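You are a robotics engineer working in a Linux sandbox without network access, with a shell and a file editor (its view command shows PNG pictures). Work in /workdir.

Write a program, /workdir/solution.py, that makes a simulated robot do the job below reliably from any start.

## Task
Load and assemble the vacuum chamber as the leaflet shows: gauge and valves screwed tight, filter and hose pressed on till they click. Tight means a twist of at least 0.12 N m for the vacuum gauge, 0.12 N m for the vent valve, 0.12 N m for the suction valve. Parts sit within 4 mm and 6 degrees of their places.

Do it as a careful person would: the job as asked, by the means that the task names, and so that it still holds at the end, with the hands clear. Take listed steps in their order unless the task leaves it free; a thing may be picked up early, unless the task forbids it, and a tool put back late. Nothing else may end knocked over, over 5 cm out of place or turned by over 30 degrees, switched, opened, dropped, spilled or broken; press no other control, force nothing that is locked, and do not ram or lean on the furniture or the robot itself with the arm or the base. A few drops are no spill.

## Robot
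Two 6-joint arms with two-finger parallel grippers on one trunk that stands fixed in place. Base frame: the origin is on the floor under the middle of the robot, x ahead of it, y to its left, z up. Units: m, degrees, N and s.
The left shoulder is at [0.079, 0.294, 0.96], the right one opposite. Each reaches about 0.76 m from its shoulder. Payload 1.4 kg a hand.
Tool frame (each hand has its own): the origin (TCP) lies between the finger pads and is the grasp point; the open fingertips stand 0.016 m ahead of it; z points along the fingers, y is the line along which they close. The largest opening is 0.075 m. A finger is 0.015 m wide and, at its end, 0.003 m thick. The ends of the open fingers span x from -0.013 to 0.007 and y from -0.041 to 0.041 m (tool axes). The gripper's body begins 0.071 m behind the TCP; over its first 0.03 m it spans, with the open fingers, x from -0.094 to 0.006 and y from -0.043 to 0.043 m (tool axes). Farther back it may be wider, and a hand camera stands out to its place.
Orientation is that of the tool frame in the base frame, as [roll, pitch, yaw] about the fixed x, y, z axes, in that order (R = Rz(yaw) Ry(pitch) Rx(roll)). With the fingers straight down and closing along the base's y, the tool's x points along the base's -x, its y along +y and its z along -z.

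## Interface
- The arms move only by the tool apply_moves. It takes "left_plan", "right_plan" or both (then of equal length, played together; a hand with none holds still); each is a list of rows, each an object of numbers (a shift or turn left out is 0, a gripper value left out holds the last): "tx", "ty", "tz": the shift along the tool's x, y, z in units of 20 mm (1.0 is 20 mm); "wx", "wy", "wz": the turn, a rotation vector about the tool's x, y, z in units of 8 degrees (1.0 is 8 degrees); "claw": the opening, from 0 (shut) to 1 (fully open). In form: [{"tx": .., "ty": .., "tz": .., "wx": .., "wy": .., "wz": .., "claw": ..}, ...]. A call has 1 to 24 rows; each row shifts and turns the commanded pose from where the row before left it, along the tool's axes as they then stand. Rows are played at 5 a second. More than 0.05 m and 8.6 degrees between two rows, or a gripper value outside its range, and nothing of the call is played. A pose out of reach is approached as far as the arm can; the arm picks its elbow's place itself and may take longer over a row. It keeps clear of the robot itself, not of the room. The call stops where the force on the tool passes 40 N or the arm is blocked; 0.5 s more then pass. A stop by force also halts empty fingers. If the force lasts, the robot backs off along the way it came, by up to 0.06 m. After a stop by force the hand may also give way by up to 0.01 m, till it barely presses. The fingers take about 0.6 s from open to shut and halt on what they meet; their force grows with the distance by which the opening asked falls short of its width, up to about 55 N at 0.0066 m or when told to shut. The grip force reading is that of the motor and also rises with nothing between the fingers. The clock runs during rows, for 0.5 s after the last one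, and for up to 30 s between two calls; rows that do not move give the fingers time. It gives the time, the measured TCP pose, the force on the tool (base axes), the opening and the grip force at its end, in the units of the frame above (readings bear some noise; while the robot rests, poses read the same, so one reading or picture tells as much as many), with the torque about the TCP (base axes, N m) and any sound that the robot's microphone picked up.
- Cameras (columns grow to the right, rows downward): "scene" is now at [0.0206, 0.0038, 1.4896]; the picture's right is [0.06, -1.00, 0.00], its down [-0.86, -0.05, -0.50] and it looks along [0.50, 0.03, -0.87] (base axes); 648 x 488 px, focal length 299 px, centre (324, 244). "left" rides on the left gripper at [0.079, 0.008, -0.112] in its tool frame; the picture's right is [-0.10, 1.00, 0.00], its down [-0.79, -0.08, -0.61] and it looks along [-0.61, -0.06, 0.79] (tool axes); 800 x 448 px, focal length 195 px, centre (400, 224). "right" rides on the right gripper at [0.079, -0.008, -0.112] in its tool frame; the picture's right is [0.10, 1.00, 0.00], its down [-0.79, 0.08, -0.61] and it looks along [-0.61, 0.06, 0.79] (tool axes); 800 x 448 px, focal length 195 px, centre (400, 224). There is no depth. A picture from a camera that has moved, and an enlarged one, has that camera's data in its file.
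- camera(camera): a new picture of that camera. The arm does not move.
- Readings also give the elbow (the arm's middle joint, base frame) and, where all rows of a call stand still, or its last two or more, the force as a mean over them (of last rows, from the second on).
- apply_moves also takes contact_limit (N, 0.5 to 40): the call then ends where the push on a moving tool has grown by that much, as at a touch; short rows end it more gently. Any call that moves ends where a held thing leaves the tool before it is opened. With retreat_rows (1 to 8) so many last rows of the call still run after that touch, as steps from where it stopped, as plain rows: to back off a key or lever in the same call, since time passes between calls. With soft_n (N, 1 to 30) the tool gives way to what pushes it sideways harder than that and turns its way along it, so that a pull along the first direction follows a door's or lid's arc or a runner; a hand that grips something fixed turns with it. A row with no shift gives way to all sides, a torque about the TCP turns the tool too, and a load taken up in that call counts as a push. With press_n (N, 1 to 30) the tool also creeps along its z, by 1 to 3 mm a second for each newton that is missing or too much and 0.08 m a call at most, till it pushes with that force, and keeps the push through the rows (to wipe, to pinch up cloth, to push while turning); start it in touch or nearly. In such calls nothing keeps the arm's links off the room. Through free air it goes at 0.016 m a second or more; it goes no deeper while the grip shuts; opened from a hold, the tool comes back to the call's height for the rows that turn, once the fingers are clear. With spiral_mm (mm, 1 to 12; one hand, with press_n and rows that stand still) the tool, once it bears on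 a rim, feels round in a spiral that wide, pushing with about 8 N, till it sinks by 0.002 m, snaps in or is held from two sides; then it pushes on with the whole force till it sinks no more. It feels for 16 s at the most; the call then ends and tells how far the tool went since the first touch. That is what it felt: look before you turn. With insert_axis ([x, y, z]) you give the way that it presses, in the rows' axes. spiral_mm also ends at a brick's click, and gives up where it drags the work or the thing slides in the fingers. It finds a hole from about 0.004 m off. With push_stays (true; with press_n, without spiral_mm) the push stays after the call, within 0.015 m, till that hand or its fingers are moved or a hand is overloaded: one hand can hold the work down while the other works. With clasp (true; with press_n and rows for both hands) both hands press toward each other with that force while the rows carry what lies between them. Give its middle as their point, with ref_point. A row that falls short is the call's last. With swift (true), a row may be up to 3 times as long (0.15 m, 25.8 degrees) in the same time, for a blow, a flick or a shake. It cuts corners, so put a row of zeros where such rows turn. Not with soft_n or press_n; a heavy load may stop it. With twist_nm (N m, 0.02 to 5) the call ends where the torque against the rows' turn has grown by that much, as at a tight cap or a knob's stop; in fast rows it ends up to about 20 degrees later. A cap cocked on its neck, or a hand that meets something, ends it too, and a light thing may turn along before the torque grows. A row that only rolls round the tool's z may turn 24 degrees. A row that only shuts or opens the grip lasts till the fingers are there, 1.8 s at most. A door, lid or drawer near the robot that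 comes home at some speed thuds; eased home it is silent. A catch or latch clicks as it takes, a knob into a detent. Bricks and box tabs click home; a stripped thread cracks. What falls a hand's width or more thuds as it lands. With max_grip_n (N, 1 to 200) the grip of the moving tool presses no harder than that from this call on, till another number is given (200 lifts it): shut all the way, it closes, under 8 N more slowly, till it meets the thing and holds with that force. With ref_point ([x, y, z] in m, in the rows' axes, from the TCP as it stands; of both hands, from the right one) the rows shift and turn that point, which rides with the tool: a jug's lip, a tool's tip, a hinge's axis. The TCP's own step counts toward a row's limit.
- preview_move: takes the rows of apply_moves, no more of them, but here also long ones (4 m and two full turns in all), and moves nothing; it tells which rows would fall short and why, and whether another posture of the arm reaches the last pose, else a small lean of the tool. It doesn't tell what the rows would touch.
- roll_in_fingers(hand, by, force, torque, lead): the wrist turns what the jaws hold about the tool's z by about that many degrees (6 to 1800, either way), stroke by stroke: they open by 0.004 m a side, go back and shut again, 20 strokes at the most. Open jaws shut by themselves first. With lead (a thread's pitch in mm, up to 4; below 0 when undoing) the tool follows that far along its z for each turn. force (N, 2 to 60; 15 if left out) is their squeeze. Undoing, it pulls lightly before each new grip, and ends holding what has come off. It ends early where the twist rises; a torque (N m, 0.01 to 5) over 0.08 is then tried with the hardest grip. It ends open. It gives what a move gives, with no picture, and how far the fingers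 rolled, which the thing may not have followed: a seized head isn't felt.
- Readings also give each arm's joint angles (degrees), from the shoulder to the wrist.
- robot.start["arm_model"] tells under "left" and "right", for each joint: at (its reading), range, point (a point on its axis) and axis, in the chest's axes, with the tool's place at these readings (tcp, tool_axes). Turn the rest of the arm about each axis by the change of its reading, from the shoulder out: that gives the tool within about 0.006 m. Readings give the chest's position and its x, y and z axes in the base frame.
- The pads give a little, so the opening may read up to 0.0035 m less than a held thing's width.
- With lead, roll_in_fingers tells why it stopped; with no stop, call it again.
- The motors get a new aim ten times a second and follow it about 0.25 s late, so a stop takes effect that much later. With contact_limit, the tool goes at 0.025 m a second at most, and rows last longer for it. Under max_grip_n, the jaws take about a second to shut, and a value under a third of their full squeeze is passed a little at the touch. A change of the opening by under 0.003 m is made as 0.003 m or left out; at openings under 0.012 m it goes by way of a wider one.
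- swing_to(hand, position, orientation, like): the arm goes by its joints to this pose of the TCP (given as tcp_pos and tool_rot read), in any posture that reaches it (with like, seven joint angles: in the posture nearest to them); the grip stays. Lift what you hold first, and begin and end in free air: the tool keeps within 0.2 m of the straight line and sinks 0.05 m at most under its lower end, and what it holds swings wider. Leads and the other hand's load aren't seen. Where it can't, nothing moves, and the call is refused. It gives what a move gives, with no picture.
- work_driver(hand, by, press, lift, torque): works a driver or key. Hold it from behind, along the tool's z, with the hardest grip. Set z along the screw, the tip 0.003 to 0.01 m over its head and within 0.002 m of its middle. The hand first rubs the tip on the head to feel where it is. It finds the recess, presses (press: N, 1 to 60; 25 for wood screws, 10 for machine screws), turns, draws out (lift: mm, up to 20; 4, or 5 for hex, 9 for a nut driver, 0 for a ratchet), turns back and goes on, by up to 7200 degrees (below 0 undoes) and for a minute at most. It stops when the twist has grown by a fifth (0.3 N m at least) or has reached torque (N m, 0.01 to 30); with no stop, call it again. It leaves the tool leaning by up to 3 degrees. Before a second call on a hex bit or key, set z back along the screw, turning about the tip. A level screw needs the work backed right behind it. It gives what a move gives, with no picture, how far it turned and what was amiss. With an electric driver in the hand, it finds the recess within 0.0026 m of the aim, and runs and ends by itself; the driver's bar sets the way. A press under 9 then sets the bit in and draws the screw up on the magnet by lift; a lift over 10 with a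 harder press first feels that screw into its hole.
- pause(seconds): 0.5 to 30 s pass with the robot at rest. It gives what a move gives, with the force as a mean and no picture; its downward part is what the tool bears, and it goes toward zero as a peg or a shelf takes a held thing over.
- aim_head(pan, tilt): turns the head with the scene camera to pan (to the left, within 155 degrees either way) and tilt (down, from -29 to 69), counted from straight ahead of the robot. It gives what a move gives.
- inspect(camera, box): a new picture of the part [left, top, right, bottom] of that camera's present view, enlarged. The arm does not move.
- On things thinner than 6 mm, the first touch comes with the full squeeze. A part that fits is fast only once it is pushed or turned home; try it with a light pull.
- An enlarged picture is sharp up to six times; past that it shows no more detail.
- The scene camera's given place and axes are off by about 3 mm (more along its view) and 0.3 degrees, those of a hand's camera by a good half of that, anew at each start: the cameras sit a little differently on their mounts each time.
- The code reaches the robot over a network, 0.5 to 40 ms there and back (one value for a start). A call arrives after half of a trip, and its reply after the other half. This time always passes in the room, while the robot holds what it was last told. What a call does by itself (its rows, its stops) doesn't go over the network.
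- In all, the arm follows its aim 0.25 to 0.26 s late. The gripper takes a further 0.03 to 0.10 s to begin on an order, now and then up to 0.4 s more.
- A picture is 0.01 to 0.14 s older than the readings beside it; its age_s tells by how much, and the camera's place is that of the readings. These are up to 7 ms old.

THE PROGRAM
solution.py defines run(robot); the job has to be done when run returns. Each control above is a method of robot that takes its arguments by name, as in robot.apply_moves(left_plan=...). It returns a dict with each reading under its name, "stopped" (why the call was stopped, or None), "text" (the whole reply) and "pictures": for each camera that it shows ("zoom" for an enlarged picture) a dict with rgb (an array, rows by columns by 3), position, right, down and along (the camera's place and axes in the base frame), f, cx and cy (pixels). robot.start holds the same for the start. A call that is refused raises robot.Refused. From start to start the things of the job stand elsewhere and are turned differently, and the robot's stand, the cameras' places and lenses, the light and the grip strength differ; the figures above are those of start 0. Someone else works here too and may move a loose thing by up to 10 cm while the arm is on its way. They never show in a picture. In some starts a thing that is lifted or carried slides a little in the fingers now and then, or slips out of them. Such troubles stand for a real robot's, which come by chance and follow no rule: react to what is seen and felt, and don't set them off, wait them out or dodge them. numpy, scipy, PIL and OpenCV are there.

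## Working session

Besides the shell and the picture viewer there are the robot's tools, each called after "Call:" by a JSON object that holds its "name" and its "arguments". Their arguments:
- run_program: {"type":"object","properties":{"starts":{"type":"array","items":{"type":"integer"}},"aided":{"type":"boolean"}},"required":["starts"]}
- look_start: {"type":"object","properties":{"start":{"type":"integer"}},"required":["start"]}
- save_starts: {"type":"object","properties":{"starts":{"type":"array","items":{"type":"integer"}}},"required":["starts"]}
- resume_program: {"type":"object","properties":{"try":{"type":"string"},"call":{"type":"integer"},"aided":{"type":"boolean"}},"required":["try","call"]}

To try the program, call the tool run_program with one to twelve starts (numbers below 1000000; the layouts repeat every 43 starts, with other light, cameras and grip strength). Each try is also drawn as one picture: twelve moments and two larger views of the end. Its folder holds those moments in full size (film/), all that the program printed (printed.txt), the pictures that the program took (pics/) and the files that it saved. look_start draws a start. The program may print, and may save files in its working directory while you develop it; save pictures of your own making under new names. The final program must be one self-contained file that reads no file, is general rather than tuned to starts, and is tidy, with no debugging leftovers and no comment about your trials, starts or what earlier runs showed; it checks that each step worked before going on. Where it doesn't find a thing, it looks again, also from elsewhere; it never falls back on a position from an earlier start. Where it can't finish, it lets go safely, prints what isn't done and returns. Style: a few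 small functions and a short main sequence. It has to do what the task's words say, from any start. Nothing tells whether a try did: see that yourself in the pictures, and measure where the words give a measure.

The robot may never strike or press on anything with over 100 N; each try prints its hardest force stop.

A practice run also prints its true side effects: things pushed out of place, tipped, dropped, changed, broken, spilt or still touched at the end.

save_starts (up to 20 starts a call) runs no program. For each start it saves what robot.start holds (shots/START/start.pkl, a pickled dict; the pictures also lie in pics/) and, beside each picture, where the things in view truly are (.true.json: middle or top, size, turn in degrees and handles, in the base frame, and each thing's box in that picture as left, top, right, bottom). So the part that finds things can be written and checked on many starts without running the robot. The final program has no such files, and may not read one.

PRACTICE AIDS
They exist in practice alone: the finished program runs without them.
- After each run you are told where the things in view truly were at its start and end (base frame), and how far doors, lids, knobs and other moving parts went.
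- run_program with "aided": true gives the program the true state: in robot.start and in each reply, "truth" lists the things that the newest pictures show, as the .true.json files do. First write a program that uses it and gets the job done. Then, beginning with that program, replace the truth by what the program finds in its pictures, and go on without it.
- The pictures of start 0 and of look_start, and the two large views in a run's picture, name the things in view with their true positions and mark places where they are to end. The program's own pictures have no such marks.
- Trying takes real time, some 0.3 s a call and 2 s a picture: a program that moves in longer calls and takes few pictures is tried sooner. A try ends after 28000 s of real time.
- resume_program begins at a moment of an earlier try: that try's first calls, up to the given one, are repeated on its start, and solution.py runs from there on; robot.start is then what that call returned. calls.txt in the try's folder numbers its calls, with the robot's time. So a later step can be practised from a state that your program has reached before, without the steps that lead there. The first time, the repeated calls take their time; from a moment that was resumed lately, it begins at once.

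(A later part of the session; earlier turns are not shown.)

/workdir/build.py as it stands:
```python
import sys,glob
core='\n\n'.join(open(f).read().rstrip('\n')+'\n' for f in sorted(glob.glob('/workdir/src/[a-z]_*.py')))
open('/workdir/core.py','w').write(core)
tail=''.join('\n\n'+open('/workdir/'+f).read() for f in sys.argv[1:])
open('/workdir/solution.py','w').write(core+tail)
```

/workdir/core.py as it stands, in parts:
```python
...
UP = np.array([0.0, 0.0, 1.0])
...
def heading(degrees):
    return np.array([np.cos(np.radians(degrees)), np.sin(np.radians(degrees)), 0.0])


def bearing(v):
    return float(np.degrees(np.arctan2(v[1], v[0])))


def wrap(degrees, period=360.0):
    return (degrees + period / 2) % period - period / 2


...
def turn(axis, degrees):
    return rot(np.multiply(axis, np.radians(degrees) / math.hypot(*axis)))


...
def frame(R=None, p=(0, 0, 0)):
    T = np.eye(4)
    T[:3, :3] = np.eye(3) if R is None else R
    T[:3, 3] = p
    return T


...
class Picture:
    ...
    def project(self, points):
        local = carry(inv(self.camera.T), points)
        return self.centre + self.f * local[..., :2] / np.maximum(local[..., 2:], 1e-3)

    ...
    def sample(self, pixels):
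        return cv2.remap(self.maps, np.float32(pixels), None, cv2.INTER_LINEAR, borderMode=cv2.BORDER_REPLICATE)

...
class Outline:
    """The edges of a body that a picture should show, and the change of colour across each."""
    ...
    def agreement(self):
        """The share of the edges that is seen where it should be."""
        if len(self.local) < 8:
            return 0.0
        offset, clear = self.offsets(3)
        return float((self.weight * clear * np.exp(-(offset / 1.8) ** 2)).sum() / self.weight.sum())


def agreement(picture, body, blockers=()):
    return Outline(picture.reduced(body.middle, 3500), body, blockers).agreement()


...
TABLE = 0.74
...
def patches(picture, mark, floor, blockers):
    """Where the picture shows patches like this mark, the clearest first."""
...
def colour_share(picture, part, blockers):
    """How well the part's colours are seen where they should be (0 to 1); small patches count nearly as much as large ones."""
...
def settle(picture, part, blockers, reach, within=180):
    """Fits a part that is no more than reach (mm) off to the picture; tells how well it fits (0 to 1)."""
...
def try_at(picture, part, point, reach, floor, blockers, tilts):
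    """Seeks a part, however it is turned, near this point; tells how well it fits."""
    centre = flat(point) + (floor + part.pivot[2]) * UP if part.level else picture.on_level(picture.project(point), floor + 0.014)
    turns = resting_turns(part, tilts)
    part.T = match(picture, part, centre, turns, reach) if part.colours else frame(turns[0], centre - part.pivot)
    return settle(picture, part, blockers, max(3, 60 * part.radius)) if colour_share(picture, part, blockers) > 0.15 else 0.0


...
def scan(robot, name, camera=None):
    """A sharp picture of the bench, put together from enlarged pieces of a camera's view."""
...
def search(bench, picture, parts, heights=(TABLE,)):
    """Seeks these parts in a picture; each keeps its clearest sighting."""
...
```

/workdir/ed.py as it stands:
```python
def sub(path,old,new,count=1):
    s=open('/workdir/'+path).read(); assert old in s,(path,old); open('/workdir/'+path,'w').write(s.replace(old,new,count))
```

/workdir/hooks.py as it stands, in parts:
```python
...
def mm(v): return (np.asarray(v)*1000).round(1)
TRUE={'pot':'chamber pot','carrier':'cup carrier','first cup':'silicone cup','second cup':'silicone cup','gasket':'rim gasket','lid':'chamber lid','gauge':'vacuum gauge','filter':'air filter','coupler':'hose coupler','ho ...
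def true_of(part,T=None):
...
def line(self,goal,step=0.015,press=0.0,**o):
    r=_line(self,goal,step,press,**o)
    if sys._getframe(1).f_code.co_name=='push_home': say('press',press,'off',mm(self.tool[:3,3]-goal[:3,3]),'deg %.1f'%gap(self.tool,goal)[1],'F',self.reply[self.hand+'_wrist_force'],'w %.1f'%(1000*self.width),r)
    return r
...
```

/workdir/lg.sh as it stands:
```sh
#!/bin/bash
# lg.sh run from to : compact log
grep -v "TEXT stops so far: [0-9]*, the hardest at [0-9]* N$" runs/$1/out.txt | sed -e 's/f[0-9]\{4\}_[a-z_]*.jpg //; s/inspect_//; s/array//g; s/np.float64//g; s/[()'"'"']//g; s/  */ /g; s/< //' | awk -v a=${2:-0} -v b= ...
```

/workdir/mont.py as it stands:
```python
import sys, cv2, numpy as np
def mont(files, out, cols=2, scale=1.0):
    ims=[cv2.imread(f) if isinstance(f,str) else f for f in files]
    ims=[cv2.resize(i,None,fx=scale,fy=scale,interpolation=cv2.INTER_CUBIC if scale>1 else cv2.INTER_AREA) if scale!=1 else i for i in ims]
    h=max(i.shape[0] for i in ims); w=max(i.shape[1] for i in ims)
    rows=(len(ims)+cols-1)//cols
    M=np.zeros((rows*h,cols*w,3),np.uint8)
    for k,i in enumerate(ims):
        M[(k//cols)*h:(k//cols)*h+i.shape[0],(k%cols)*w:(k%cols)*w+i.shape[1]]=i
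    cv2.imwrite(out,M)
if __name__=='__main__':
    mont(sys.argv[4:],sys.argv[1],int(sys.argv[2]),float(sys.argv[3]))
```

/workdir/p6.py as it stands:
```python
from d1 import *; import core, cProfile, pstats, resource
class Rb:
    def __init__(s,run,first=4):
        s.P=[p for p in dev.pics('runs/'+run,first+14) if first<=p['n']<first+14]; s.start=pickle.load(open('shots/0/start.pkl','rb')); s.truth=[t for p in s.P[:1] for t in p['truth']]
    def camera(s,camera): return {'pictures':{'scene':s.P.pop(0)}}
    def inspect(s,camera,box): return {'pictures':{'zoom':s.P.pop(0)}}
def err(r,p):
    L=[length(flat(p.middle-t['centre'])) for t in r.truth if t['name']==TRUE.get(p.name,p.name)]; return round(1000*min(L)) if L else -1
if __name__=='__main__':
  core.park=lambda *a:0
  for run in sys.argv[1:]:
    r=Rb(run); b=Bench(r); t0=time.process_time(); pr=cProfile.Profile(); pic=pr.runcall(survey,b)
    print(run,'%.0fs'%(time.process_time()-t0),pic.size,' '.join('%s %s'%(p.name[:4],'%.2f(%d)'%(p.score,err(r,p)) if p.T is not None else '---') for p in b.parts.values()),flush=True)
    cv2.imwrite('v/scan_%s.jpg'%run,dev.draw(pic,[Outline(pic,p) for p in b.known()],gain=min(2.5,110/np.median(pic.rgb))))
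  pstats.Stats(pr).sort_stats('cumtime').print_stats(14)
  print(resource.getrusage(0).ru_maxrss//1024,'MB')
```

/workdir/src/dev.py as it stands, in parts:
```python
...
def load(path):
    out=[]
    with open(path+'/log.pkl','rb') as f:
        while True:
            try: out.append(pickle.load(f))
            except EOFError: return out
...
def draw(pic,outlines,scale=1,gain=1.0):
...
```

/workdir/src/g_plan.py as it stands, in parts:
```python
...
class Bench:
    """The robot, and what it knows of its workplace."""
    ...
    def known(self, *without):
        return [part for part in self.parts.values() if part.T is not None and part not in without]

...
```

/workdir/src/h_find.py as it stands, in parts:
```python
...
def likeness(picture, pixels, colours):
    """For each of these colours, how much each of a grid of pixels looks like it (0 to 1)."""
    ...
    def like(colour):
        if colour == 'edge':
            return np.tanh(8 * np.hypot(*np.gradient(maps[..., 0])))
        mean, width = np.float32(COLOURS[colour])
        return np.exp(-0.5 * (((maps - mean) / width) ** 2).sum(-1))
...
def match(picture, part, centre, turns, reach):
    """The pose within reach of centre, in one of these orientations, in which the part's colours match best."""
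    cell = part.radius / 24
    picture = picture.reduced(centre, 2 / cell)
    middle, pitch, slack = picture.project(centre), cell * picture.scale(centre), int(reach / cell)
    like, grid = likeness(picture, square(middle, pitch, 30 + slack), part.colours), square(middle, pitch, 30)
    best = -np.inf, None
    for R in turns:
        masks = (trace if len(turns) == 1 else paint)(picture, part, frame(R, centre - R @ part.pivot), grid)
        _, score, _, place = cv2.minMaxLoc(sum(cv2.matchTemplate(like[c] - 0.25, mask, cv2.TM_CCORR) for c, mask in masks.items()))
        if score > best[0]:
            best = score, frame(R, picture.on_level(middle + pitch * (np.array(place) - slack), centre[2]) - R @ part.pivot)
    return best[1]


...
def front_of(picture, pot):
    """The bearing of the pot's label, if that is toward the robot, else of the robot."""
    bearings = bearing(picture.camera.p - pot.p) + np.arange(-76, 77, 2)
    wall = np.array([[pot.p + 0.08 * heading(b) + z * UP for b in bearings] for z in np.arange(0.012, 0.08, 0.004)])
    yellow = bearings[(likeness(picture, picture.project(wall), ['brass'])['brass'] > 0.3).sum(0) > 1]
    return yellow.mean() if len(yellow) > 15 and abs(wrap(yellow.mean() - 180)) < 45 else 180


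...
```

```bash
cd /workdir && W=170 ./lg.sh 034_start5 688 901 | sed -e 's/, 0.0//g; s/ yaw -[0-9.]*\/-[0-9.]*,//; s/TEXT.*: the force.*/STOP/'
```

```text
[688 1277s] > true_up lid
[688 1277s] DONE vent valve
[688 1277s] STATE 688 filter
[688 1277s] > stand_on filter lid
[688 1277s] > approach filter
[690 1287s] TROUBLE in part the filter is not where it was
[690 1287s] part right filter [0.01], [-12. -93.7 0.7] tilt 94/92
[690 1287s] TROUBLE in approach the filter is not where it was
[690 1287s] approach ? TypeError"NoneType object is not subscriptable"
[690 1287s] TROUBLE in stand_on the filter is not where it was
[690 1287s] > clear_hands
[703 1295s] search 
[703 1295s] survey pump ? leaf 17 pot 0 hold 5 filt 5 coup 10
[703 1295s] STATE 703 coupler
[703 1295s] > stand_on coupler lid
[703 1295s] > approach coupler
[706 1311s] part left coupler [0.79], [-5.1 -7.4 -7.8] tilt 90/90
[706 1311s] TROUBLE in approach no hand can take the coupler toward its place
[706 1311s] approach ? TypeError"NoneType object is not subscriptable"
[706 1311s] TROUBLE in stand_on no hand can take the coupler toward its place
[706 1311s] > shift_aside coupler
[706 1311s] > move_roughly
[717 1339s] > clear_hands
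[730 1348s] search 
[730 1348s] survey pump ? leaf 17 pot 0 hold 5 filt 5 coup 9
[730 1348s] STATE 730 filter
[730 1348s] > stand_on filter lid
[730 1348s] > approach filter
[732 1365s] part right filter [0.76], [-5.5 1.4 -1.3] tilt 93/92
[732 1365s] approach filter right [ 552. -167. 756.] pitch 17 yaw 30 cost 1.9 open 42 hold [-8.4 0.5 16.9] -> right [ 299. -244. 760.] pitch 18 yaw 100
[732 1365s] > pick
[736 1380s] part right filter [0.78], [-5.4 0.5 -1.8] tilt 93/92
[740 1386s] load right [0.66], [-4.5 0.5 -0.5] tilt 94/92, w 16.4
[740 1386s] > lay_down right
[743 1396s] load right [0.6], [-4.5 2.5 0.5] tilt 93/91, w 16.4
[749 1409s] > approach filter
[752 1420s] part right filter [0.8], [-4.4 0.3 -1. ] tilt 91/92
[752 1420s] approach filter right [ 268. -185. 756.] pitch 41 yaw 101 cost 2.4 open 42 hold [-8. -0.3 26.7] -> right [ 378. -119. 921.] pitch -50 yaw 134
[752 1420s] > pick
[755 1428s] part right filter [0.79], [-4.7 1.7 -1.8] tilt 92/92
[759 1434s] load right [0.68], [-6. 4.9 -2. ] tilt 92/92, w 16.8
[759 1434s] > line_up right lid
[761 1439s] load right [0.58], [-0.5 1.1 0.3] tilt 1/0, w 16.8
[762 1439s] chamber right lid [0.64], [-0.6 1.7 23.6] tilt 0/0, rel [ 53.9 -27.9 105.2]
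[765 1448s] load right [0.58], [ 0.4 -0.1 0.2] tilt 0/1, w 16.8
[766 1448s] chamber right lid [0.66], [-0. 0.5 23.7] tilt 0/0, rel [ 47.1 -28.1 91.9]
[768 1452s] load right [0.56], [0.2 0. 0.6] tilt 0/1, w 16.8
[769 1452s] chamber right lid [0.65], [-0. 0.8 23.8] tilt 0/0, rel [ 48.5 -28.3 91.2]
[773 1458s] load right [0.58], [-1. -1.6 -2.4] tilt 3/0, w 16.8
[774 1458s] chamber right lid [0.68], [-1.4 0.8 24. ] tilt 0/0, rel [ 51.8 -27.6 59. ]
[775 1460s] > line_up right lid
[777 1462s] load right [0.57], [ 0.1 0.1 -1.7] tilt 4/3, w 16.8
[778 1462s] chamber right lid [0.63], [-0.9 1.7 24.1] tilt 0/0, rel [ 51.2 -30.6 103.7]
[783 1476s] load right [0.52], [-0.6 -0.1 0.2] tilt 1/1, w 16.8
[784 1476s] chamber right lid [0.65], [-1. 1.2 25.5] tilt 0/0, rel [ 48.1 -28. 90.1]
[788 1482s] load right [0.6], [-0.5 -1.5 -2.1] tilt 4/1, w 16.8
[789 1482s] chamber right lid [0.66], [-1.3 1.2 23.4] tilt 0/0, rel [ 52.1 -27.9 67. ]
[790 1484s] > line_up right lid
[792 1485s] load right [0.58], [-0.9 0.2 -1.9] tilt 5/4, w 16.8
[793 1485s] chamber right lid [0.63], [-1.1 1.5 23.9] tilt 0/0, rel [ 51.8 -29.5 105.7]
[799 1504s] load right [0.59], [-0.1 -0.4 0.4] tilt 1/1, w 16.8
[800 1504s] chamber right lid [0.65], [-0.3 0.3 24. ] tilt 0/0, rel [ 46.1 -28.1 90.8]
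[803 1512s] load right [0.57], [-0.9 -0.3 0.9] tilt 0/1, w 16.8
[804 1512s] chamber right lid [0.66], [-0.7 1. 24. ] tilt 0/0, rel [ 49. -27.8 90.3]
[808 1517s] load right [0.57], [-1.4 -1.4 -2.7] tilt 4/1, w 16.8
[809 1517s] chamber right lid [0.69], [-1.9 1.3 24.3] tilt 0/0, rel [ 52.3 -27.5 58.5]
[810 1519s] > line_up right lid
[812 1521s] load right [0.57], [-0.1 0.5 -1.2] tilt 3/3, w 16.8
[813 1521s] chamber right lid [0.62], [-1.2 1.6 24.4] tilt 0/0, rel [ 52.9 -31.4 102.9]
[816 1529s] load right [0.63], [-0.3 -0.3 0.1] tilt 2/1, w 16.8
[817 1529s] chamber right lid [0.65], [-0.5 0.4 24.5] tilt 0/0, rel [ 45.9 -28.2 92.1]
[819 1533s] load right [0.58], [0. 0.2 0.4] tilt 1/1, w 16.8
[820 1533s] chamber right lid [0.66], [-0.6 1. 24.5] tilt 0/0, rel [ 48.4 -27.8 91.3]
[824 1539s] load right [0.6], [-2. -1.1 0.2] tilt 2/0, w 16.8
[825 1539s] chamber right lid [0.69], [-2. 0.8 24.7] tilt 0/0, rel [ 50.7 -28.4 60. ]
[826 1540s] > line_up right lid
[828 1542s] load right [0.58], [-0.6 0.7 -0.3] tilt 3/3, w 16.8
[829 1542s] chamber right lid [0.64], [-0.9 2.1 23.3] tilt 0/0, rel [ 56.2 -30.1 101.8]
[833 1554s] load right [0.58], [-1.1 0.9 0.7] tilt 0/1, w 16.8
[834 1554s] chamber right lid [0.65], [-1.1 1.5 24.7] tilt 0/0, rel [ 48.3 -28.6 88.5]
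[834 1554s] TROUBLE in stand_on the filter does not find its place on the lid
[834 1554s] > clear_hands
[834 1554s] > put_back right
[837 1564s] STOP
[852 1576s] search 
[852 1576s] survey pump ? leaf 17 pot 2 hold 5 filt 4 coup 9
[852 1576s] STATE 852 coupler
[852 1576s] > stand_on coupler lid
[852 1576s] > approach coupler
[854 1589s] part left coupler [0.76], [-5.5 7.1 1.4] tilt 90/90
[854 1589s] approach coupler left [369. 80. 760.] pitch 30 yaw -11 cost 2.3 open 46 hold [-0.4 -7.8 11. ] -> left [375. -29. 910.] pitch -60 yaw -152
[854 1589s] > pick
[857 1598s] part left coupler [0.76], [-4.9 7.9 0.9] tilt 90/90
[861 1603s] load left [0.79], [-4.5 6.8 0.7] tilt 90/90, w 20.7
[861 1603s] > line_up left lid
[864 1611s] load left [0.8], [ 0.6 -5.8 5.7] tilt 3/2, w 20.7
[865 1611s] chamber left lid [0.67], [-3.4 -0.8 26.4] tilt 0/0, rel [-48.8 -29.7 106.1]
[868 1619s] load left [0.79], [ 0.6 -5.2 6. ] tilt 0/1, w 20.7
[869 1619s] chamber left lid [0.67], [-2.6 0.2 26.5] tilt 0/0, rel [-47.5 -29.1 91.5]
[874 1634s] load left [0.79], [ 0.9 -4.9 5.9] tilt 0/0, w 20.7
[875 1634s] chamber left lid [0.66], [-2. 0.6 26.5] tilt 0/0, rel [-48.2 -28.3 91.3]
[879 1640s] load left [0.79], [-0.5 -6.2 6.3] tilt 1/1, w 20.7
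[880 1640s] chamber left lid [0.53], [-3.5 0.4 28.6] tilt 0/0, rel [-48.8 -27. 64.7]
[880 1640s] > push_home left lid
[881 1641s] press 2.0 off [-0.8 -0.1 0.5] deg 0.8 F [-0.8, 1.8, 3.6] w 20.7 None
[882 1642s] press 6.0 off [ 0.2 0.6 -1.3] deg 0.4 F [-0.9, -2.5, 7.8] w 20.7 None
[883 1643s] press 10.0 off [-0.8 0.7 -2.9] deg 0.3 F [-0.4, -1.9, 13.8] w 20.7 None
[884 1644s] press 14.0 off [-0.5 1.6 -3.9] deg 0.4 F [-0.7, 1.6, 17.6] w 20.7 None
[887 1648s] > take_hold coupler
[887 1648s] > approach coupler
[888 1655s] TEXT heard: thud
[891 1664s] TROUBLE in part the coupler is not where it was
[891 1664s] part right coupler [0.09], [-161.1 -234.9 153. ] tilt 0/90
[891 1664s] TROUBLE in approach the coupler is not where it was
[891 1664s] approach ? TypeError"NoneType object is not subscriptable"
[891 1664s] TROUBLE in take_hold the coupler is not where it was
[891 1664s] > clear_hands
[901 1670s] search 
[901 1670s] search coupler 0.39 [ -1.9 -16.3 3.1] tilt 101/90
[901 1670s] survey pump ? leaf 17 pot 0 hold 5 filt 4 coup 16
[901 1670s] STATE 901 filter
[901 1670s] > stand_on filter lid
[901 1670s] > approach filter
```

```bash
cd /workdir && for r in runs/03[0-4]_*; do awk -v r=$r '/STATE/{p=$NF} /< approach/{a=$(NF-2)} / press /{l=$4; f=$0; sub(/.*F /,"",f); sub(/ w.*/,"",f); n++} /snap/{s=1} /> push_home/{n=0;s=0} /take_hold|true_up|clear_hands/{ if(n){print r,p,"pitch",a,"last",l,f,(s?"SNAP":"--")}; n=0 }' $r/out.txt; done 2>/dev/null; cat runs/034_start5/printed.txt | tail -3; ls runs/034_start5 | head; ls runs/034_start5/film
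```

```text
runs/032_start14 filter pitch -50 last 18.0 [-1.7, 2.0, 22.5] SNAP
runs/032_start14 coupler pitch -60 last 14.0 [2.1, 2.2, 15.2] --
runs/032_start14 coupler pitch have last 30 [0.5, -0.9, 4.3] SNAP
runs/032_start14 coupler pitch have last 34 [-1.8, -0.3, 3.5] --
runs/032_start25 coupler pitch -60 last 14.0 [-1.5, 2.9, 18.1] --
runs/032_start25 coupler pitch 30 last 14.0 [0.0, -1.2, 1.5] SNAP
runs/034_start14 filter pitch -50 last 10.0 [-1.3, 0.3, 13.8] SNAP
runs/034_start14 coupler pitch -60 last 14.0 [1.7, 1.6, 16.6] --
runs/034_start14 coupler pitch have last 18 [0.2, 0.4, 22.7] SNAP
runs/034_start25 coupler pitch -60 last 14.0 [-4.2, 1.2, 19.0] --
runs/034_start25 filter pitch -50 last 10.0 [0.9, -0.3, 13.6] SNAP
runs/034_start25 coupler pitch 50 last 14.0 [-1.5, -1.0, -0.3] SNAP
runs/034_start3 filter pitch -60 last 14.0 [2.7, 0.0, 13.7] SNAP
runs/034_start5 coupler pitch -60 last 14.0 [-0.7, 1.6, 17.6] --
runs/034_start5 filter pitch -50 last 10.0 [-2.9, -1.1, 16.6] SNAP
runs/034_start7 filter pitch 50 last 10.0 [0.0, 2.4, 15.4] SNAP
runs/034_start7 coupler pitch -60 last 14.0 [-0.7, 0.7, 17.5] --
runs/034_start7 coupler pitch have last 18 [1.1, -1.3, 24.5] SNAP
no hand can take the coupler toward its place
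no hand can take the coupler toward its place
the coupler cannot be set down as it is held
calls.txt
case_0033_inspect_part.pkl
case_0035_inspect_part.pkl
case_0039_inspect_load.pkl
case_0041_inspect_load.pkl
case_0042_inspect_chamber.pkl
case_0045_inspect_load.pkl
case_0046_inspect_chamber.pkl
case_0048_inspect_load.pkl
case_0049_inspect_chamber.pkl
00_0s.png
01_76s.png
02_154s.png
03_259s.png
04_398s.png
05_565s.png
06_907s.png
07_1119s.png
08_1348s.png
09_1577s.png
10_1868s.png
11_1985s.png
```

```bash
cd /workdir && sed -n 884,892p runs/034_start5/calls.txt | cut -c1-150; python mont.py v/m.jpg 2 0.8 runs/034_start5/f0879* runs/034_start5/f0880* runs/034_start5/film/09* runs/034_start5/film/10*
```

```text
884 1644.3 s apply_moves
885 1645.5 s apply_moves
886 1646.6 s apply_moves
887 1648.2 s apply_moves
888 1655.2 s apply_moves
889 1659.9 s apply_moves
890 1664.3 s apply_moves
891 1664.3 s inspect
892 1670.6 s apply_moves
```

View /workdir/v/m.jpg

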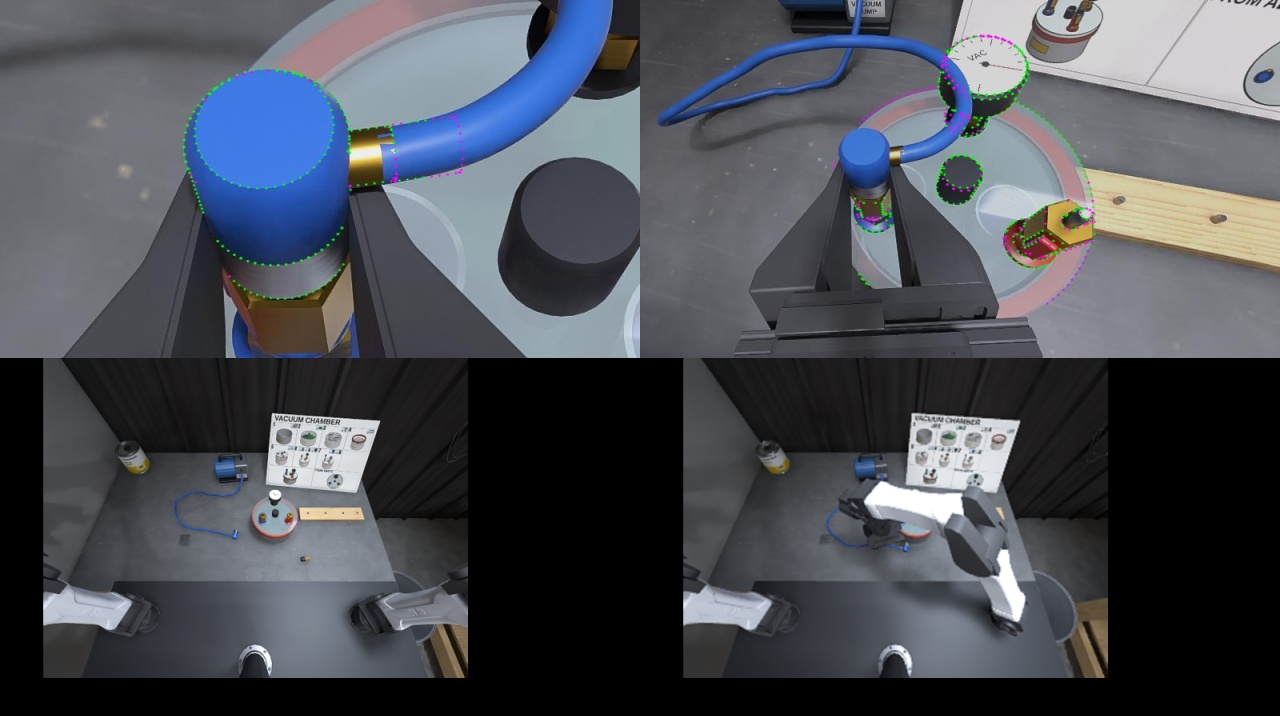

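```bash
cd /workdir && grep -il "overload" runs/*/out.txt runs/*/printed.txt 2>/dev/null | head; grep -h -i "overload" runs/*/out.txt | cut -c1-200 | head -5; for r in runs/02[0-9]_* runs/03[01]_*; do grep -H " press " $r/out.txt 2>/dev/null | cut -c6-150; done | head -50
```

```text
(no output)
```

```bash
cd /workdir && for s in 7 14 25; do W=150 ./lg.sh 034_start$s | grep -A12 "> take_hold coupler" | grep "approach coupler [lr]\|press\|snap" ; W=150 ./lg.sh 034_start$s | grep -B8 "> take_hold coupler" | grep press; done; grep -n "2\.6\|most" old/src*/j_steps.py | cut -c1-170
```

```text
[841 1551s] press 2 off [-0.1 1.5 0.7] deg 0.3 F [1.1, -1.3, 2.4] w 20.7 None
[842 1552s] press 6 off [-0.7 0.4 -0.8] deg 0.4 F [2.8, -1.8, 11.3] w 20.7 None
[843 1553s] press 10 off [-1.1 -0.1 -1.3] deg 0.3 F [2.3, -0.8, 15.6] w 20.7 None
[844 1554s] press 14 off [-1.4 -0.3 -1.8] deg 0.7 F [-0.3, 0.6, 17.5] w 20.7 None
[820 1505s] press 2.0 off [0.8 0.1 0.8] deg 0.6 F [-1.5, -0.6, 6.0] w 20.7 None
[821 1506s] press 6.0 off [ 0.6 -1.3 -0.8] deg 0.5 F [-0.1, 1.0, 6.2] w 20.7 None
[822 1506s] press 10.0 off [ 0.4 -1.2 -2.2] deg 0.8 F [-0.3, 0.9, 11.5] w 20.7 None
[823 1507s] press 14.0 off [ 0.3 -0.9 -3.7] deg 0.9 F [-0.7, 0.7, 17.5] w 20.7 None
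[758 1429s] press 2 off [ 0.2 0.8 -1.4] deg 0.7 F [-4.0, 2.8, 1.7] w 20.7 None
[759 1429s] press 6 off [-0.3 0.4 -1.8] deg 0.7 F [2.2, -0.9, 8.5] w 20.7 None
[760 1430s] press 10 off [-0.5 0.6 -2.5] deg 0.8 F [1.1, -1.5, 13.3] w 20.7 None
[761 1431s] press 14 off [-0.9 0.6 -3.2] deg 0.9 F [0.6, 1.0, 18.4] w 20.7 None
[740 1393s] press 2.0 off [ 0.3 -0.1 1.8] deg 0.4 F [-0.5, 2.4, 4.7] w 20.7 None
[741 1393s] press 6.0 off [-0.3 -0. 0.1] deg 0.8 F [0.6, -1.5, 7.8] w 20.7 None
[742 1394s] press 10.0 off [-1.3 0.1 -1.1] deg 0.7 F [2.0, 0.2, 13.7] w 20.7 None
[743 1395s] press 14.0 off [-1.7 0.2 -2. ] deg 1.1 F [1.7, 1.6, 16.6] w 20.7 None
[711 1301s] press 2.0 off [-0. 0.5 2.9] deg 0.7 F [-1.6, -1.0, 4.8] w 20.8 None
[712 1302s] press 6.0 off [-0.3 0.2 0.5] deg 0.2 F [-4.7, 1.3, 11.1] w 20.8 None
[713 1303s] press 10.0 off [-0.4 -0. -0.9] deg 0.1 F [-5.9, 1.3, 16.5] w 20.8 None
[714 1304s] press 14.0 off [-1.1 0.3 -2.1] deg 0.3 F [-4.2, 1.2, 19.0] w 20.8 None
old/src4/j_steps.py:192:    most = min(35, 2.6 / np.abs(leverage(arm.hand, arm.q)[3:]).max())
old/src4/j_steps.py:193:    for press in np.arange(2, most, 4):
```

```bash
cd /workdir && W=170 ./lg.sh 034_start5 965 1100 | sed -e 's/, 0.0//g; s/ yaw -[0-9.]*\/-[0-9.]*,//; s/TEXT.*: the force.*/STOP/' | grep -v "TypeError\|search $\|in stand_on" ; W=170 ./lg.sh 034_start5 120 191 | grep "approach gasket [lr]\|> [a-z_]* *gasket\|> lay\|> draw\|STOP\|TEXT\|TROUBLE" | cut -c1-150
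```

```text
[965 1774s] search coupler 0.58 [-13.8 1.6 2.1] tilt 96/90
[965 1774s] STATE 965 coupler
[965 1774s] > stand_on coupler lid
[965 1774s] > approach coupler
[967 1787s] part left coupler [0.72], [-9.1 -6.4 -1. ] tilt 90/90
[967 1787s] approach coupler left [538. 201. 756.] pitch 15 yaw 44 cost 2.2 open 56 hold [ 2.1 -6.7 16.2] -> left [296. 39. 760.] pitch 2 yaw -130
[967 1787s] > pick
[971 1801s] part left coupler [0.8], [-0.3 2.3 -6.7] tilt 89/90
[975 1806s] load left [0.81], [ 2.2 2.5 -4.5] tilt 89/90, w 32.4
[975 1806s] > lay_down left
[978 1816s] load left [0.75], [-10.4 -5.8 -1.7] tilt 91/92, w 32.4
[984 1829s] > approach coupler
[990 1852s] part right coupler [0.22], [-6.6 22.7 -5.8] tilt 87/90
[990 1852s] TROUBLE in approach no hand can take the coupler toward its place
[990 1852s] > shift_aside coupler
[990 1852s] > move_roughly
[1001 1888s] > clear_hands
[1015 1899s] survey pump ? leaf 17 pot 3 hold 5 coup 8
[1015 1899s] STATE 1015 coupler
[1015 1899s] > stand_on coupler lid
[1015 1899s] > approach coupler
[1015 1899s] TROUBLE in approach no hand can take the coupler toward its place
[1015 1899s] > shift_aside coupler
[1015 1899s] > move_roughly
[1027 1948s] > clear_hands
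[1041 1958s] survey pump ? leaf 17 pot 3 hold 5 coup 9
[1041 1958s] STATE 1041 coupler
[1041 1958s] > stand_on coupler lid
[1041 1958s] > approach coupler
[1043 1969s] part right coupler [0.73], [-3.5 8.6 -1.6] tilt 89/90
[1043 1969s] approach coupler right [ 303. -248. 756.] pitch -1 yaw -14 cost 1.9 open 46 hold [-0.1 -7. 6.5] -> right [ 298. -328. 760.] pitch 0 yaw -60
[1043 1969s] > pick
[1046 1979s] part right coupler [0.72], [-6. -0.5 -8.5] tilt 89/90
[1050 1984s] load right [0.89], [-6. 1.8 -8.2] tilt 89/91, w 20.7
[1050 1984s] cpu 385
[1051 1984s] END chamber pot [0. 0. 0.] 93.0 0
[1051 1984s] END cup carrier [ 2. -1. -2.] 90.0 0
[1051 1984s] END silicone cup [ 2. -44. -3.] -63.0 0
[1051 1984s] END silicone cup [ 3. 41. -3.] -62.0 0
[1051 1984s] END rim gasket [ 0. 0. 39.] 58.0 0
[1051 1984s] END chamber lid [-1. 0. 60.] -89.0 0
[1051 1984s] END vacuum gauge [55. 1. 85.] -49.0 0
[1051 1984s] END vent valve [-29. -48. 88.] -119.0 0
[1051 1984s] END suction valve [-29. 50. 88.] 165.0 0
[1051 1984s] END air filter [-28. -49. 120.] -85.0 0
[1051 1984s] END hose coupler [-112. -174. 11.] -158.0 91
[1051 1984s] END fittings holder [ 57. -250. -30.] -90.0 0
[120 258s] > draw_out gasket
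[120 258s] > approach gasket
[122 282s] approach gasket left [545. 218. 758.] pitch 20 yaw -60 cost 1.8 open 37 hold [67.7 42.7 18.5] -> left [488. 200. 758.] pitch 20 yaw -60
[146 319s] > draw_out gasket
[146 319s] > approach gasket
[148 345s] approach gasket left [511. 173. 757.] pitch -0 yaw -75 cost 1.6 open 37 hold [77.3 20.7 17. ] -> left [452. 172. 757.] pitch 0 yaw -75
[170 371s] > approach gasket
[173 398s] approach gasket left [459. 152. 757.] pitch 10 yaw -90 cost 1.7 open 37 hold [80. 1.2 16.9] -> left [423. 8. 831.] pitch 10 yaw -10
[178 414s] TROUBLE in pick the fingers missed the gasket
[191 423s] > approach gasket
```

```bash
cd /workdir && cat > q2.py <<'E'
from p6 import *
core.park=lambda *a:0
run=sys.argv[1]; r=Rb(run); b=Bench(r); pic=scan(r,'scene'); lid=b.parts['lid']
t=[t for t in r.truth if t['name']=='chamber lid'][0]; print(t['centre'],t['yaw'])
search(b,pic,[b.parts[n] for n in ('carrier','gasket','pump','leaflet','first cup','second cup')])
others=b.known()
for mark in lid.marks:
    for p in patches(pic,mark,TABLE,others)[:6]:
        s=try_at(pic,lid,p,0.07,TABLE,others,(0,)); print(mark[0],p.round(3),'%.2f'%s,lid.p.round(3),'share %.2f agree %.2f'%(colour_share(pic,lid,others),agreement(pic,lid,others)))
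lid.T=frame(turn(UP,t['yaw']),[*t['centre'][:2],TABLE]); print('true', colour_share(pic,lid,others), settle(pic,lid,others,8), colour_share(pic,lid,others),agreement(pic,lid,others))
im=dev.draw(pic,[Outline(pic,lid)],gain=min(2.5,110/np.median(pic.rgb))); c=pic.project(lid.middle).astype(int); print(im.shape,c)
g=np.uint8(np.clip(pic.rgb*min(2.5,110/np.median(pic.rgb)),0,255))[c[1]-200:c[1]+200,c[0]-250:c[0]+250,::-1]; cv2.imwrite('v/m.jpg',g)
E
python q2.py 034_start21
```

```text
[0.4, -0.322, 0.76] -28.0
blue [0.304 0.34  0.76 ] 0.10 [0.231 0.353 0.739] share 0.11 agree 0.09
blue [ 0.34 -0.33  0.76] 0.00 [ 0.419 -0.42   0.74 ] share 0.08 agree 0.05
blue [0.654 0.344 0.76 ] 0.00 [0.744 0.288 0.74 ] share 0.10 agree 0.10
blue [0.662 0.316 0.76 ] 0.16 [0.723 0.254 0.74 ] share 0.14 agree 0.18
blue [0.652 0.276 0.76 ] 0.17 [0.7   0.242 0.74 ] share 0.18 agree 0.17
blue [0.596 0.402 0.76 ] 0.00 [0.688 0.495 0.74 ] share 0.08 agree 0.02
red [ 0.426 -0.376  0.76 ] 0.00 [ 0.473 -0.428  0.74 ] share 0.14 agree 0.06
red [ 0.622 -0.138  0.76 ] 0.00 [ 0.608 -0.191  0.74 ] share 0.12 agree 0.08
true 0.2551393074100051 0.634276242703793 0.5783547913842503 0.6956047707248173
(1420, 2592, 3) [1695 1025]
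```

View /workdir/v/m.jpg

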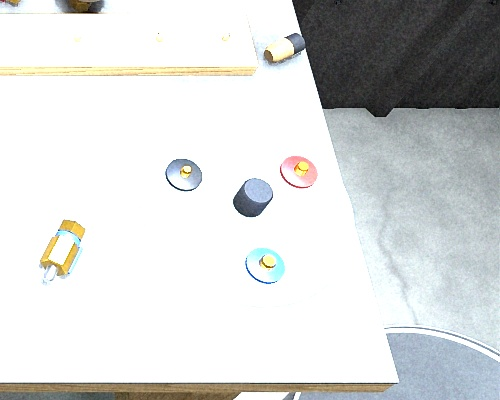

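```bash
cd /workdir && cp -r src old/src5 && python - <<'E'
from ed import sub
sub('src/h_find.py',"""        _, score, _, place = cv2.minMaxLoc(sum(cv2.matchTemplate(like[c] - 0.25, mask, cv2.TM_CCORR) for c, mask in masks.items()))
""","""        areas = [(cv2.matchTemplate(like[c], mask, cv2.TM_CCORR), mask.sum() + 1e-3) for c, mask in masks.items()]
        _, score, _, place = cv2.minMaxLoc(sum(n ** 0.3 * np.log(0.05 + np.abs(met) / n) if part.level else met - 0.25 * n for met, n in areas))
""")
E
python build.py && python q2.py 034_start21 | head -4
cat > q3.py <<'E'
from p6 import *
import glob,os
core.park=lambda *a:0
seen=set()
for d in sorted(glob.glob('runs/0[23]*'))[::-1]:
    run=os.path.basename(d)
    try:
        r=Rb(run); 
        if len(r.P)<10 or not r.truth or run.split('_')[1] in seen: continue
        b=Bench(r); pic=scan(r,'scene')
    except Exception as e: continue
    seen.add(run.split('_')[1])
    t=[t for t in r.truth if t['name']=='chamber pot'][0]; pot=b.parts['pot']
    pot.T=frame(turn(UP,-90),[*t['centre'][:2],TABLE]); settle(pic,pot,[],10)
    bearings=bearing(pic.camera.p-pot.p)+np.arange(-80,81,0.5)
    wall=np.array([[pot.p+0.08*heading(b_)+z*UP for b_ in bearings] for z in np.arange(0.085,0.0,-0.001)])
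    im=cv2.remap(pic.rgb,np.float32(pic.project(wall)),None,cv2.INTER_LINEAR)
    pickle.dump((run,t['yaw'],bearings,im,pic.sample(pic.project(wall))-pic.cast),open('v/wall_%s.pkl'%run,'wb'))
    print(run,t['yaw'],round(wrap(front_of(pic,pot)+90),1),flush=True)
E
python q3.py
```

```text
[0.4, -0.322, 0.76] -28.0
blue [0.772 0.266 0.76 ] 0.16 [0.704 0.191 0.74 ] share 0.15 agree 0.16
blue [0.826 0.276 0.76 ] 0.15 [0.734 0.198 0.741] share 0.11 agree 0.20
blue [0.304 0.34  0.76 ] 0.13 [0.241 0.351 0.74 ] share 0.20 agree 0.08
034_start7 -90.0 -88.5
034_start5 93.0 -90.0
034_start3 -92.0 -91.9
034_start25 -89.0 -87.9
034_start21 -101.0 -100.2
034_start20 87.0 -90.0
034_start14 -90.0 -86.8
034_start13 -90.0 -89.1
032_start8 -90.0 -89.9
032_start24 -94.0 -94.4
032_start23 -91.0 -90.8
032_start17 -86.0 -87.0
030_start4 -90.0 -85.1
030_start16 -93.0 -93.3
030_start0 -92.0 -92.1
026_start9 86.0 -90.0
026_start12 -95.0 -93.6
026_start11 -87.0 -86.4
```

```bash
cd /workdir && python q2.py 034_start21; python - <<'E'
import pickle,glob,cv2,numpy as np
rows=[]
for f in sorted(glob.glob('/workdir/v/wall_*.pkl')):
    run,yaw,b,im,maps=pickle.load(open(f,'rb'))
    im=np.uint8(np.clip(im*(110/np.median(im)),0,255))[:,::1,::-1].copy()
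    x=int(np.argmin(np.abs((b-(yaw-90)+180)%360-180))); cv2.line(im,(x,0),(x,10),(0,0,255),1); cv2.putText(im,run[4:],(2,12),0,0.4,(255,255,0))
    rows.append(im)
rows+= [rows[0]*0]*(-len(rows)%3)
cv2.imwrite('/workdir/v/m.jpg',cv2.resize(np.vstack([np.hstack(rows[i:i+3]) for i in range(0,len(rows),3)]),None,fx=1.3,fy=1.3))
E
```

```text
[0.4, -0.322, 0.76] -28.0
blue [0.772 0.266 0.76 ] 0.16 [0.704 0.191 0.74 ] share 0.15 agree 0.16
blue [0.826 0.276 0.76 ] 0.15 [0.734 0.198 0.741] share 0.11 agree 0.20
blue [0.304 0.34  0.76 ] 0.13 [0.241 0.351 0.74 ] share 0.20 agree 0.08
blue [ 0.34 -0.33  0.76] 0.64 [ 0.396 -0.328  0.739] share 0.58 agree 0.70
blue [0.704 0.166 0.76 ] 0.14 [0.704 0.189 0.74 ] share 0.13 agree 0.16
blue [0.654 0.344 0.76 ] 0.00 [0.673 0.288 0.74 ] share 0.15 agree 0.08
red [ 0.426 -0.376  0.76 ] 0.63 [ 0.396 -0.328  0.739] share 0.58 agree 0.70
red [ 0.622 -0.138  0.76 ] 0.16 [ 0.604 -0.185  0.74 ] share 0.19 agree 0.13
true 0.2551393074100051 0.634276242703793 0.5783547913842503 0.6956047707248173
(1420, 2592, 3) [1695 1025]
```

View /workdir/v/m.jpg

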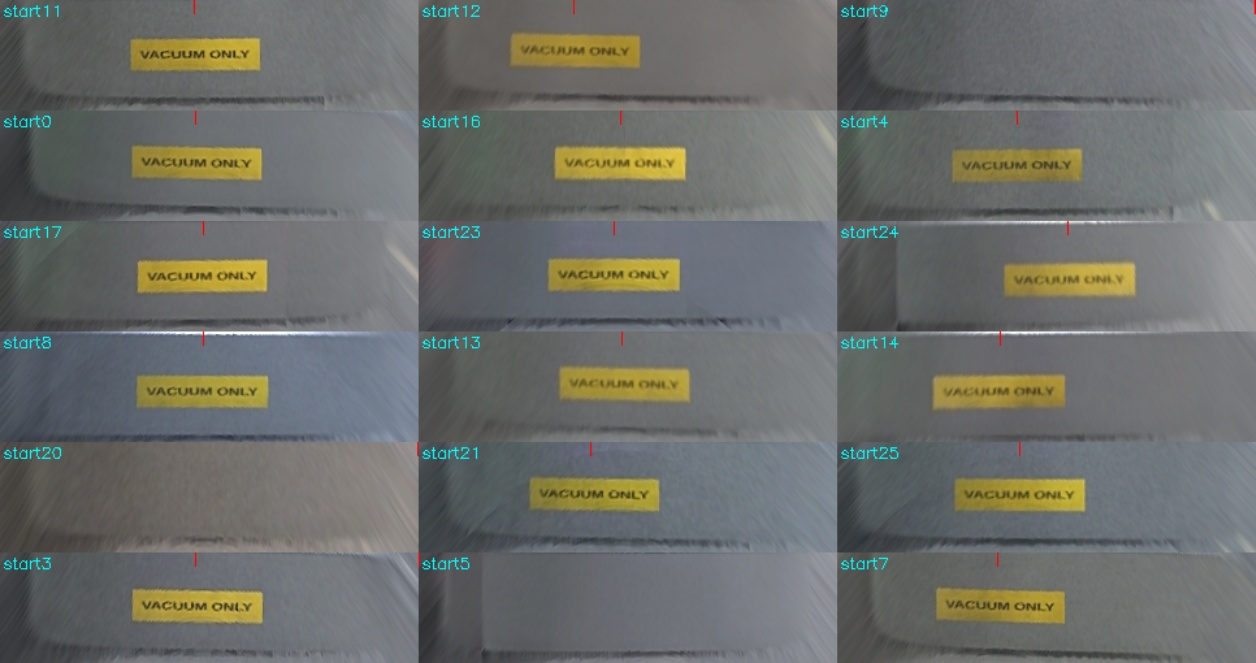

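```bash
cd /workdir && python - <<'E'
from ed import sub
sub('src/h_find.py',"""    bearings = bearing(picture.camera.p - pot.p) + np.arange(-76, 77, 2)
    wall = np.array([[pot.p + 0.08 * heading(b) + z * UP for b in bearings] for z in np.arange(0.012, 0.08, 0.004)])
    yellow = bearings[(likeness(picture, picture.project(wall), ['brass'])['brass'] > 0.3).sum(0) > 1]
    return yellow.mean() if len(yellow) > 15 and abs(wrap(yellow.mean() - 180)) < 45 else 180
""","""    bearings = np.arange(110, 250, 0.5)
    wall = np.array([[pot.p + 0.08 * heading(b) + z * UP for b in bearings] for z in np.arange(0.03, 0.056, 0.002)])
    yellow = ((picture.sample(picture.project(wall)) - picture.cast)[..., 2] > 0.3).mean(0)
    label = np.convolve(np.minimum(yellow, 0.5) - 0.25, np.ones(101), 'same')
    return bearings[label.argmax()] if label.max() > 12 else 180
""")
E
python build.py && python q3.py | tr '\n' ';'; python p6.py 034_start21 034_start5 034_start3 034_start25 034_start20 034_start14 034_start13 034_start7 032_start8 032_start23 032_start17 | head -11
```

```text
034_start7 -90.0 -89.5;034_start5 93.0 -90.0;034_start3 -92.0 -91.5;034_start25 -89.0 -89.0;034_start21 -101.0 -100.0;034_start20 87.0 -90.0;034_start14 -90.0 -90.5;034_start13 -90.0 -89.5;032_start8 -90.0 -90.5;032_start24 -94.0 -93.5;032_start23 -91.0 -91.0;032_start17 -86.0 -86.5;030_start4 -90.0 -90.5;030_start16 -93.0 -93.0;030_start0 -92.0 -91.5;026_start9 86.0 -90.0;026_start12 -95.0 -95.0;026_start11 -87.0 -86.5;034_start21 36s [2592 1420] carr 0.84(9) gask 0.76(9) pump 0.27(-1) leaf 0.69(-1) firs 0.77(8) seco 0.64(8) lid 0.64(7) pot 0.48(10) hold 0.70(-1) gaug 0.65(8) suct 0.47(8) vent 0.64(12) filt 0.42(12) coup 0.56(15)
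034_start5 36s [2592 1492] carr 0.70(3) gask 0.68(3) pump --- leaf 0.70(-1) firs 0.71(3) seco 0.59(4) lid 0.60(5) pot 0.50(5) hold 0.72(-1) gaug 0.68(8) suct 0.56(4) vent 0.67(6) filt 0.54(6) coup 0.67(8)
034_start3 36s [2592 1488] carr 0.83(5) gask 0.77(6) pump --- leaf 0.74(-1) firs 0.79(5) seco 0.75(5) lid 0.61(5) pot 0.45(4) hold 0.67(-1) gaug 0.64(14) suct 0.49(10) vent 0.65(5) filt 0.69(3) coup 0.71(9)
034_start25 35s [2592 1468] carr 0.85(3) gask 0.74(3) pump 0.41(-1) leaf 0.66(-1) firs 0.78(2) seco 0.68(3) lid 0.55(3) pot 0.49(6) hold 0.76(-1) gaug 0.62(3) suct 0.69(8) vent 0.60(5) filt 0.73(3) coup 0.71(10)
034_start20 31s [2592 1424] carr 0.85(5) gask 0.77(6) pump 0.42(-1) leaf 0.66(-1) firs 0.66(6) seco 0.55(6) lid 0.61(6) pot 0.51(6) hold 0.64(-1) gaug 0.65(9) suct 0.62(7) vent 0.66(7) filt 0.71(6) coup 0.77(8)
034_start14 28s [2592 1456] carr 0.85(4) gask 0.73(4) pump --- leaf 0.65(-1) firs 0.79(3) seco 0.70(3) lid 0.52(4) pot 0.43(5) hold 0.78(-1) gaug 0.66(3) suct 0.72(5) vent 0.66(5) filt 0.69(4) coup 0.76(10)
034_start13 33s [2592 1424] carr 0.86(4) gask 0.73(4) pump 0.36(-1) leaf 0.55(-1) firs 0.70(4) seco 0.59(2) lid 0.52(3) pot 0.43(6) hold 0.58(-1) gaug 0.65(3) suct 0.56(3) vent 0.66(5) filt 0.78(3) coup 0.57(13)
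034_start7 36s [2592 1524] carr 0.80(6) gask 0.74(6) pump 0.43(-1) leaf 0.68(-1) firs 0.73(5) seco 0.61(5) lid 0.56(5) pot 0.51(6) hold 0.75(-1) gaug 0.61(6) suct 0.71(7) vent 0.64(6) filt 0.69(5) coup 0.67(12)
032_start8 33s [2592 1480] carr 0.86(3) gask 0.77(3) pump --- leaf 0.62(-1) firs 0.80(2) seco 0.80(2) lid 0.52(4) pot 0.48(4) hold 0.74(-1) gaug 0.45(36) suct 0.72(1) vent 0.60(8) filt 0.47(1) coup 0.68(11)
032_start23 33s [2592 1420] carr 0.86(10) gask 0.75(11) pump 0.47(-1) leaf 0.66(-1) firs 0.80(9) seco 0.70(9) lid 0.58(9) pot 0.49(8) hold 0.77(-1) gaug 0.69(9) suct 0.68(9) vent 0.74(8) filt 0.71(8) coup 0.75(5)
032_start17 40s [2592 1448] carr 0.83(4) gask 0.79(5) pump 0.38(-1) leaf 0.67(-1) firs 0.84(4) seco 0.76(4) lid 0.54(6) pot 0.50(5) hold 0.67(-1) gaug 0.69(6) suct 0.30(674) vent 0.64(7) filt 0.73(8) coup 0.66(6)Exception ignored on flushing sys.stdout:
BrokenPipeError: [Errno 32] Broken pipe
```

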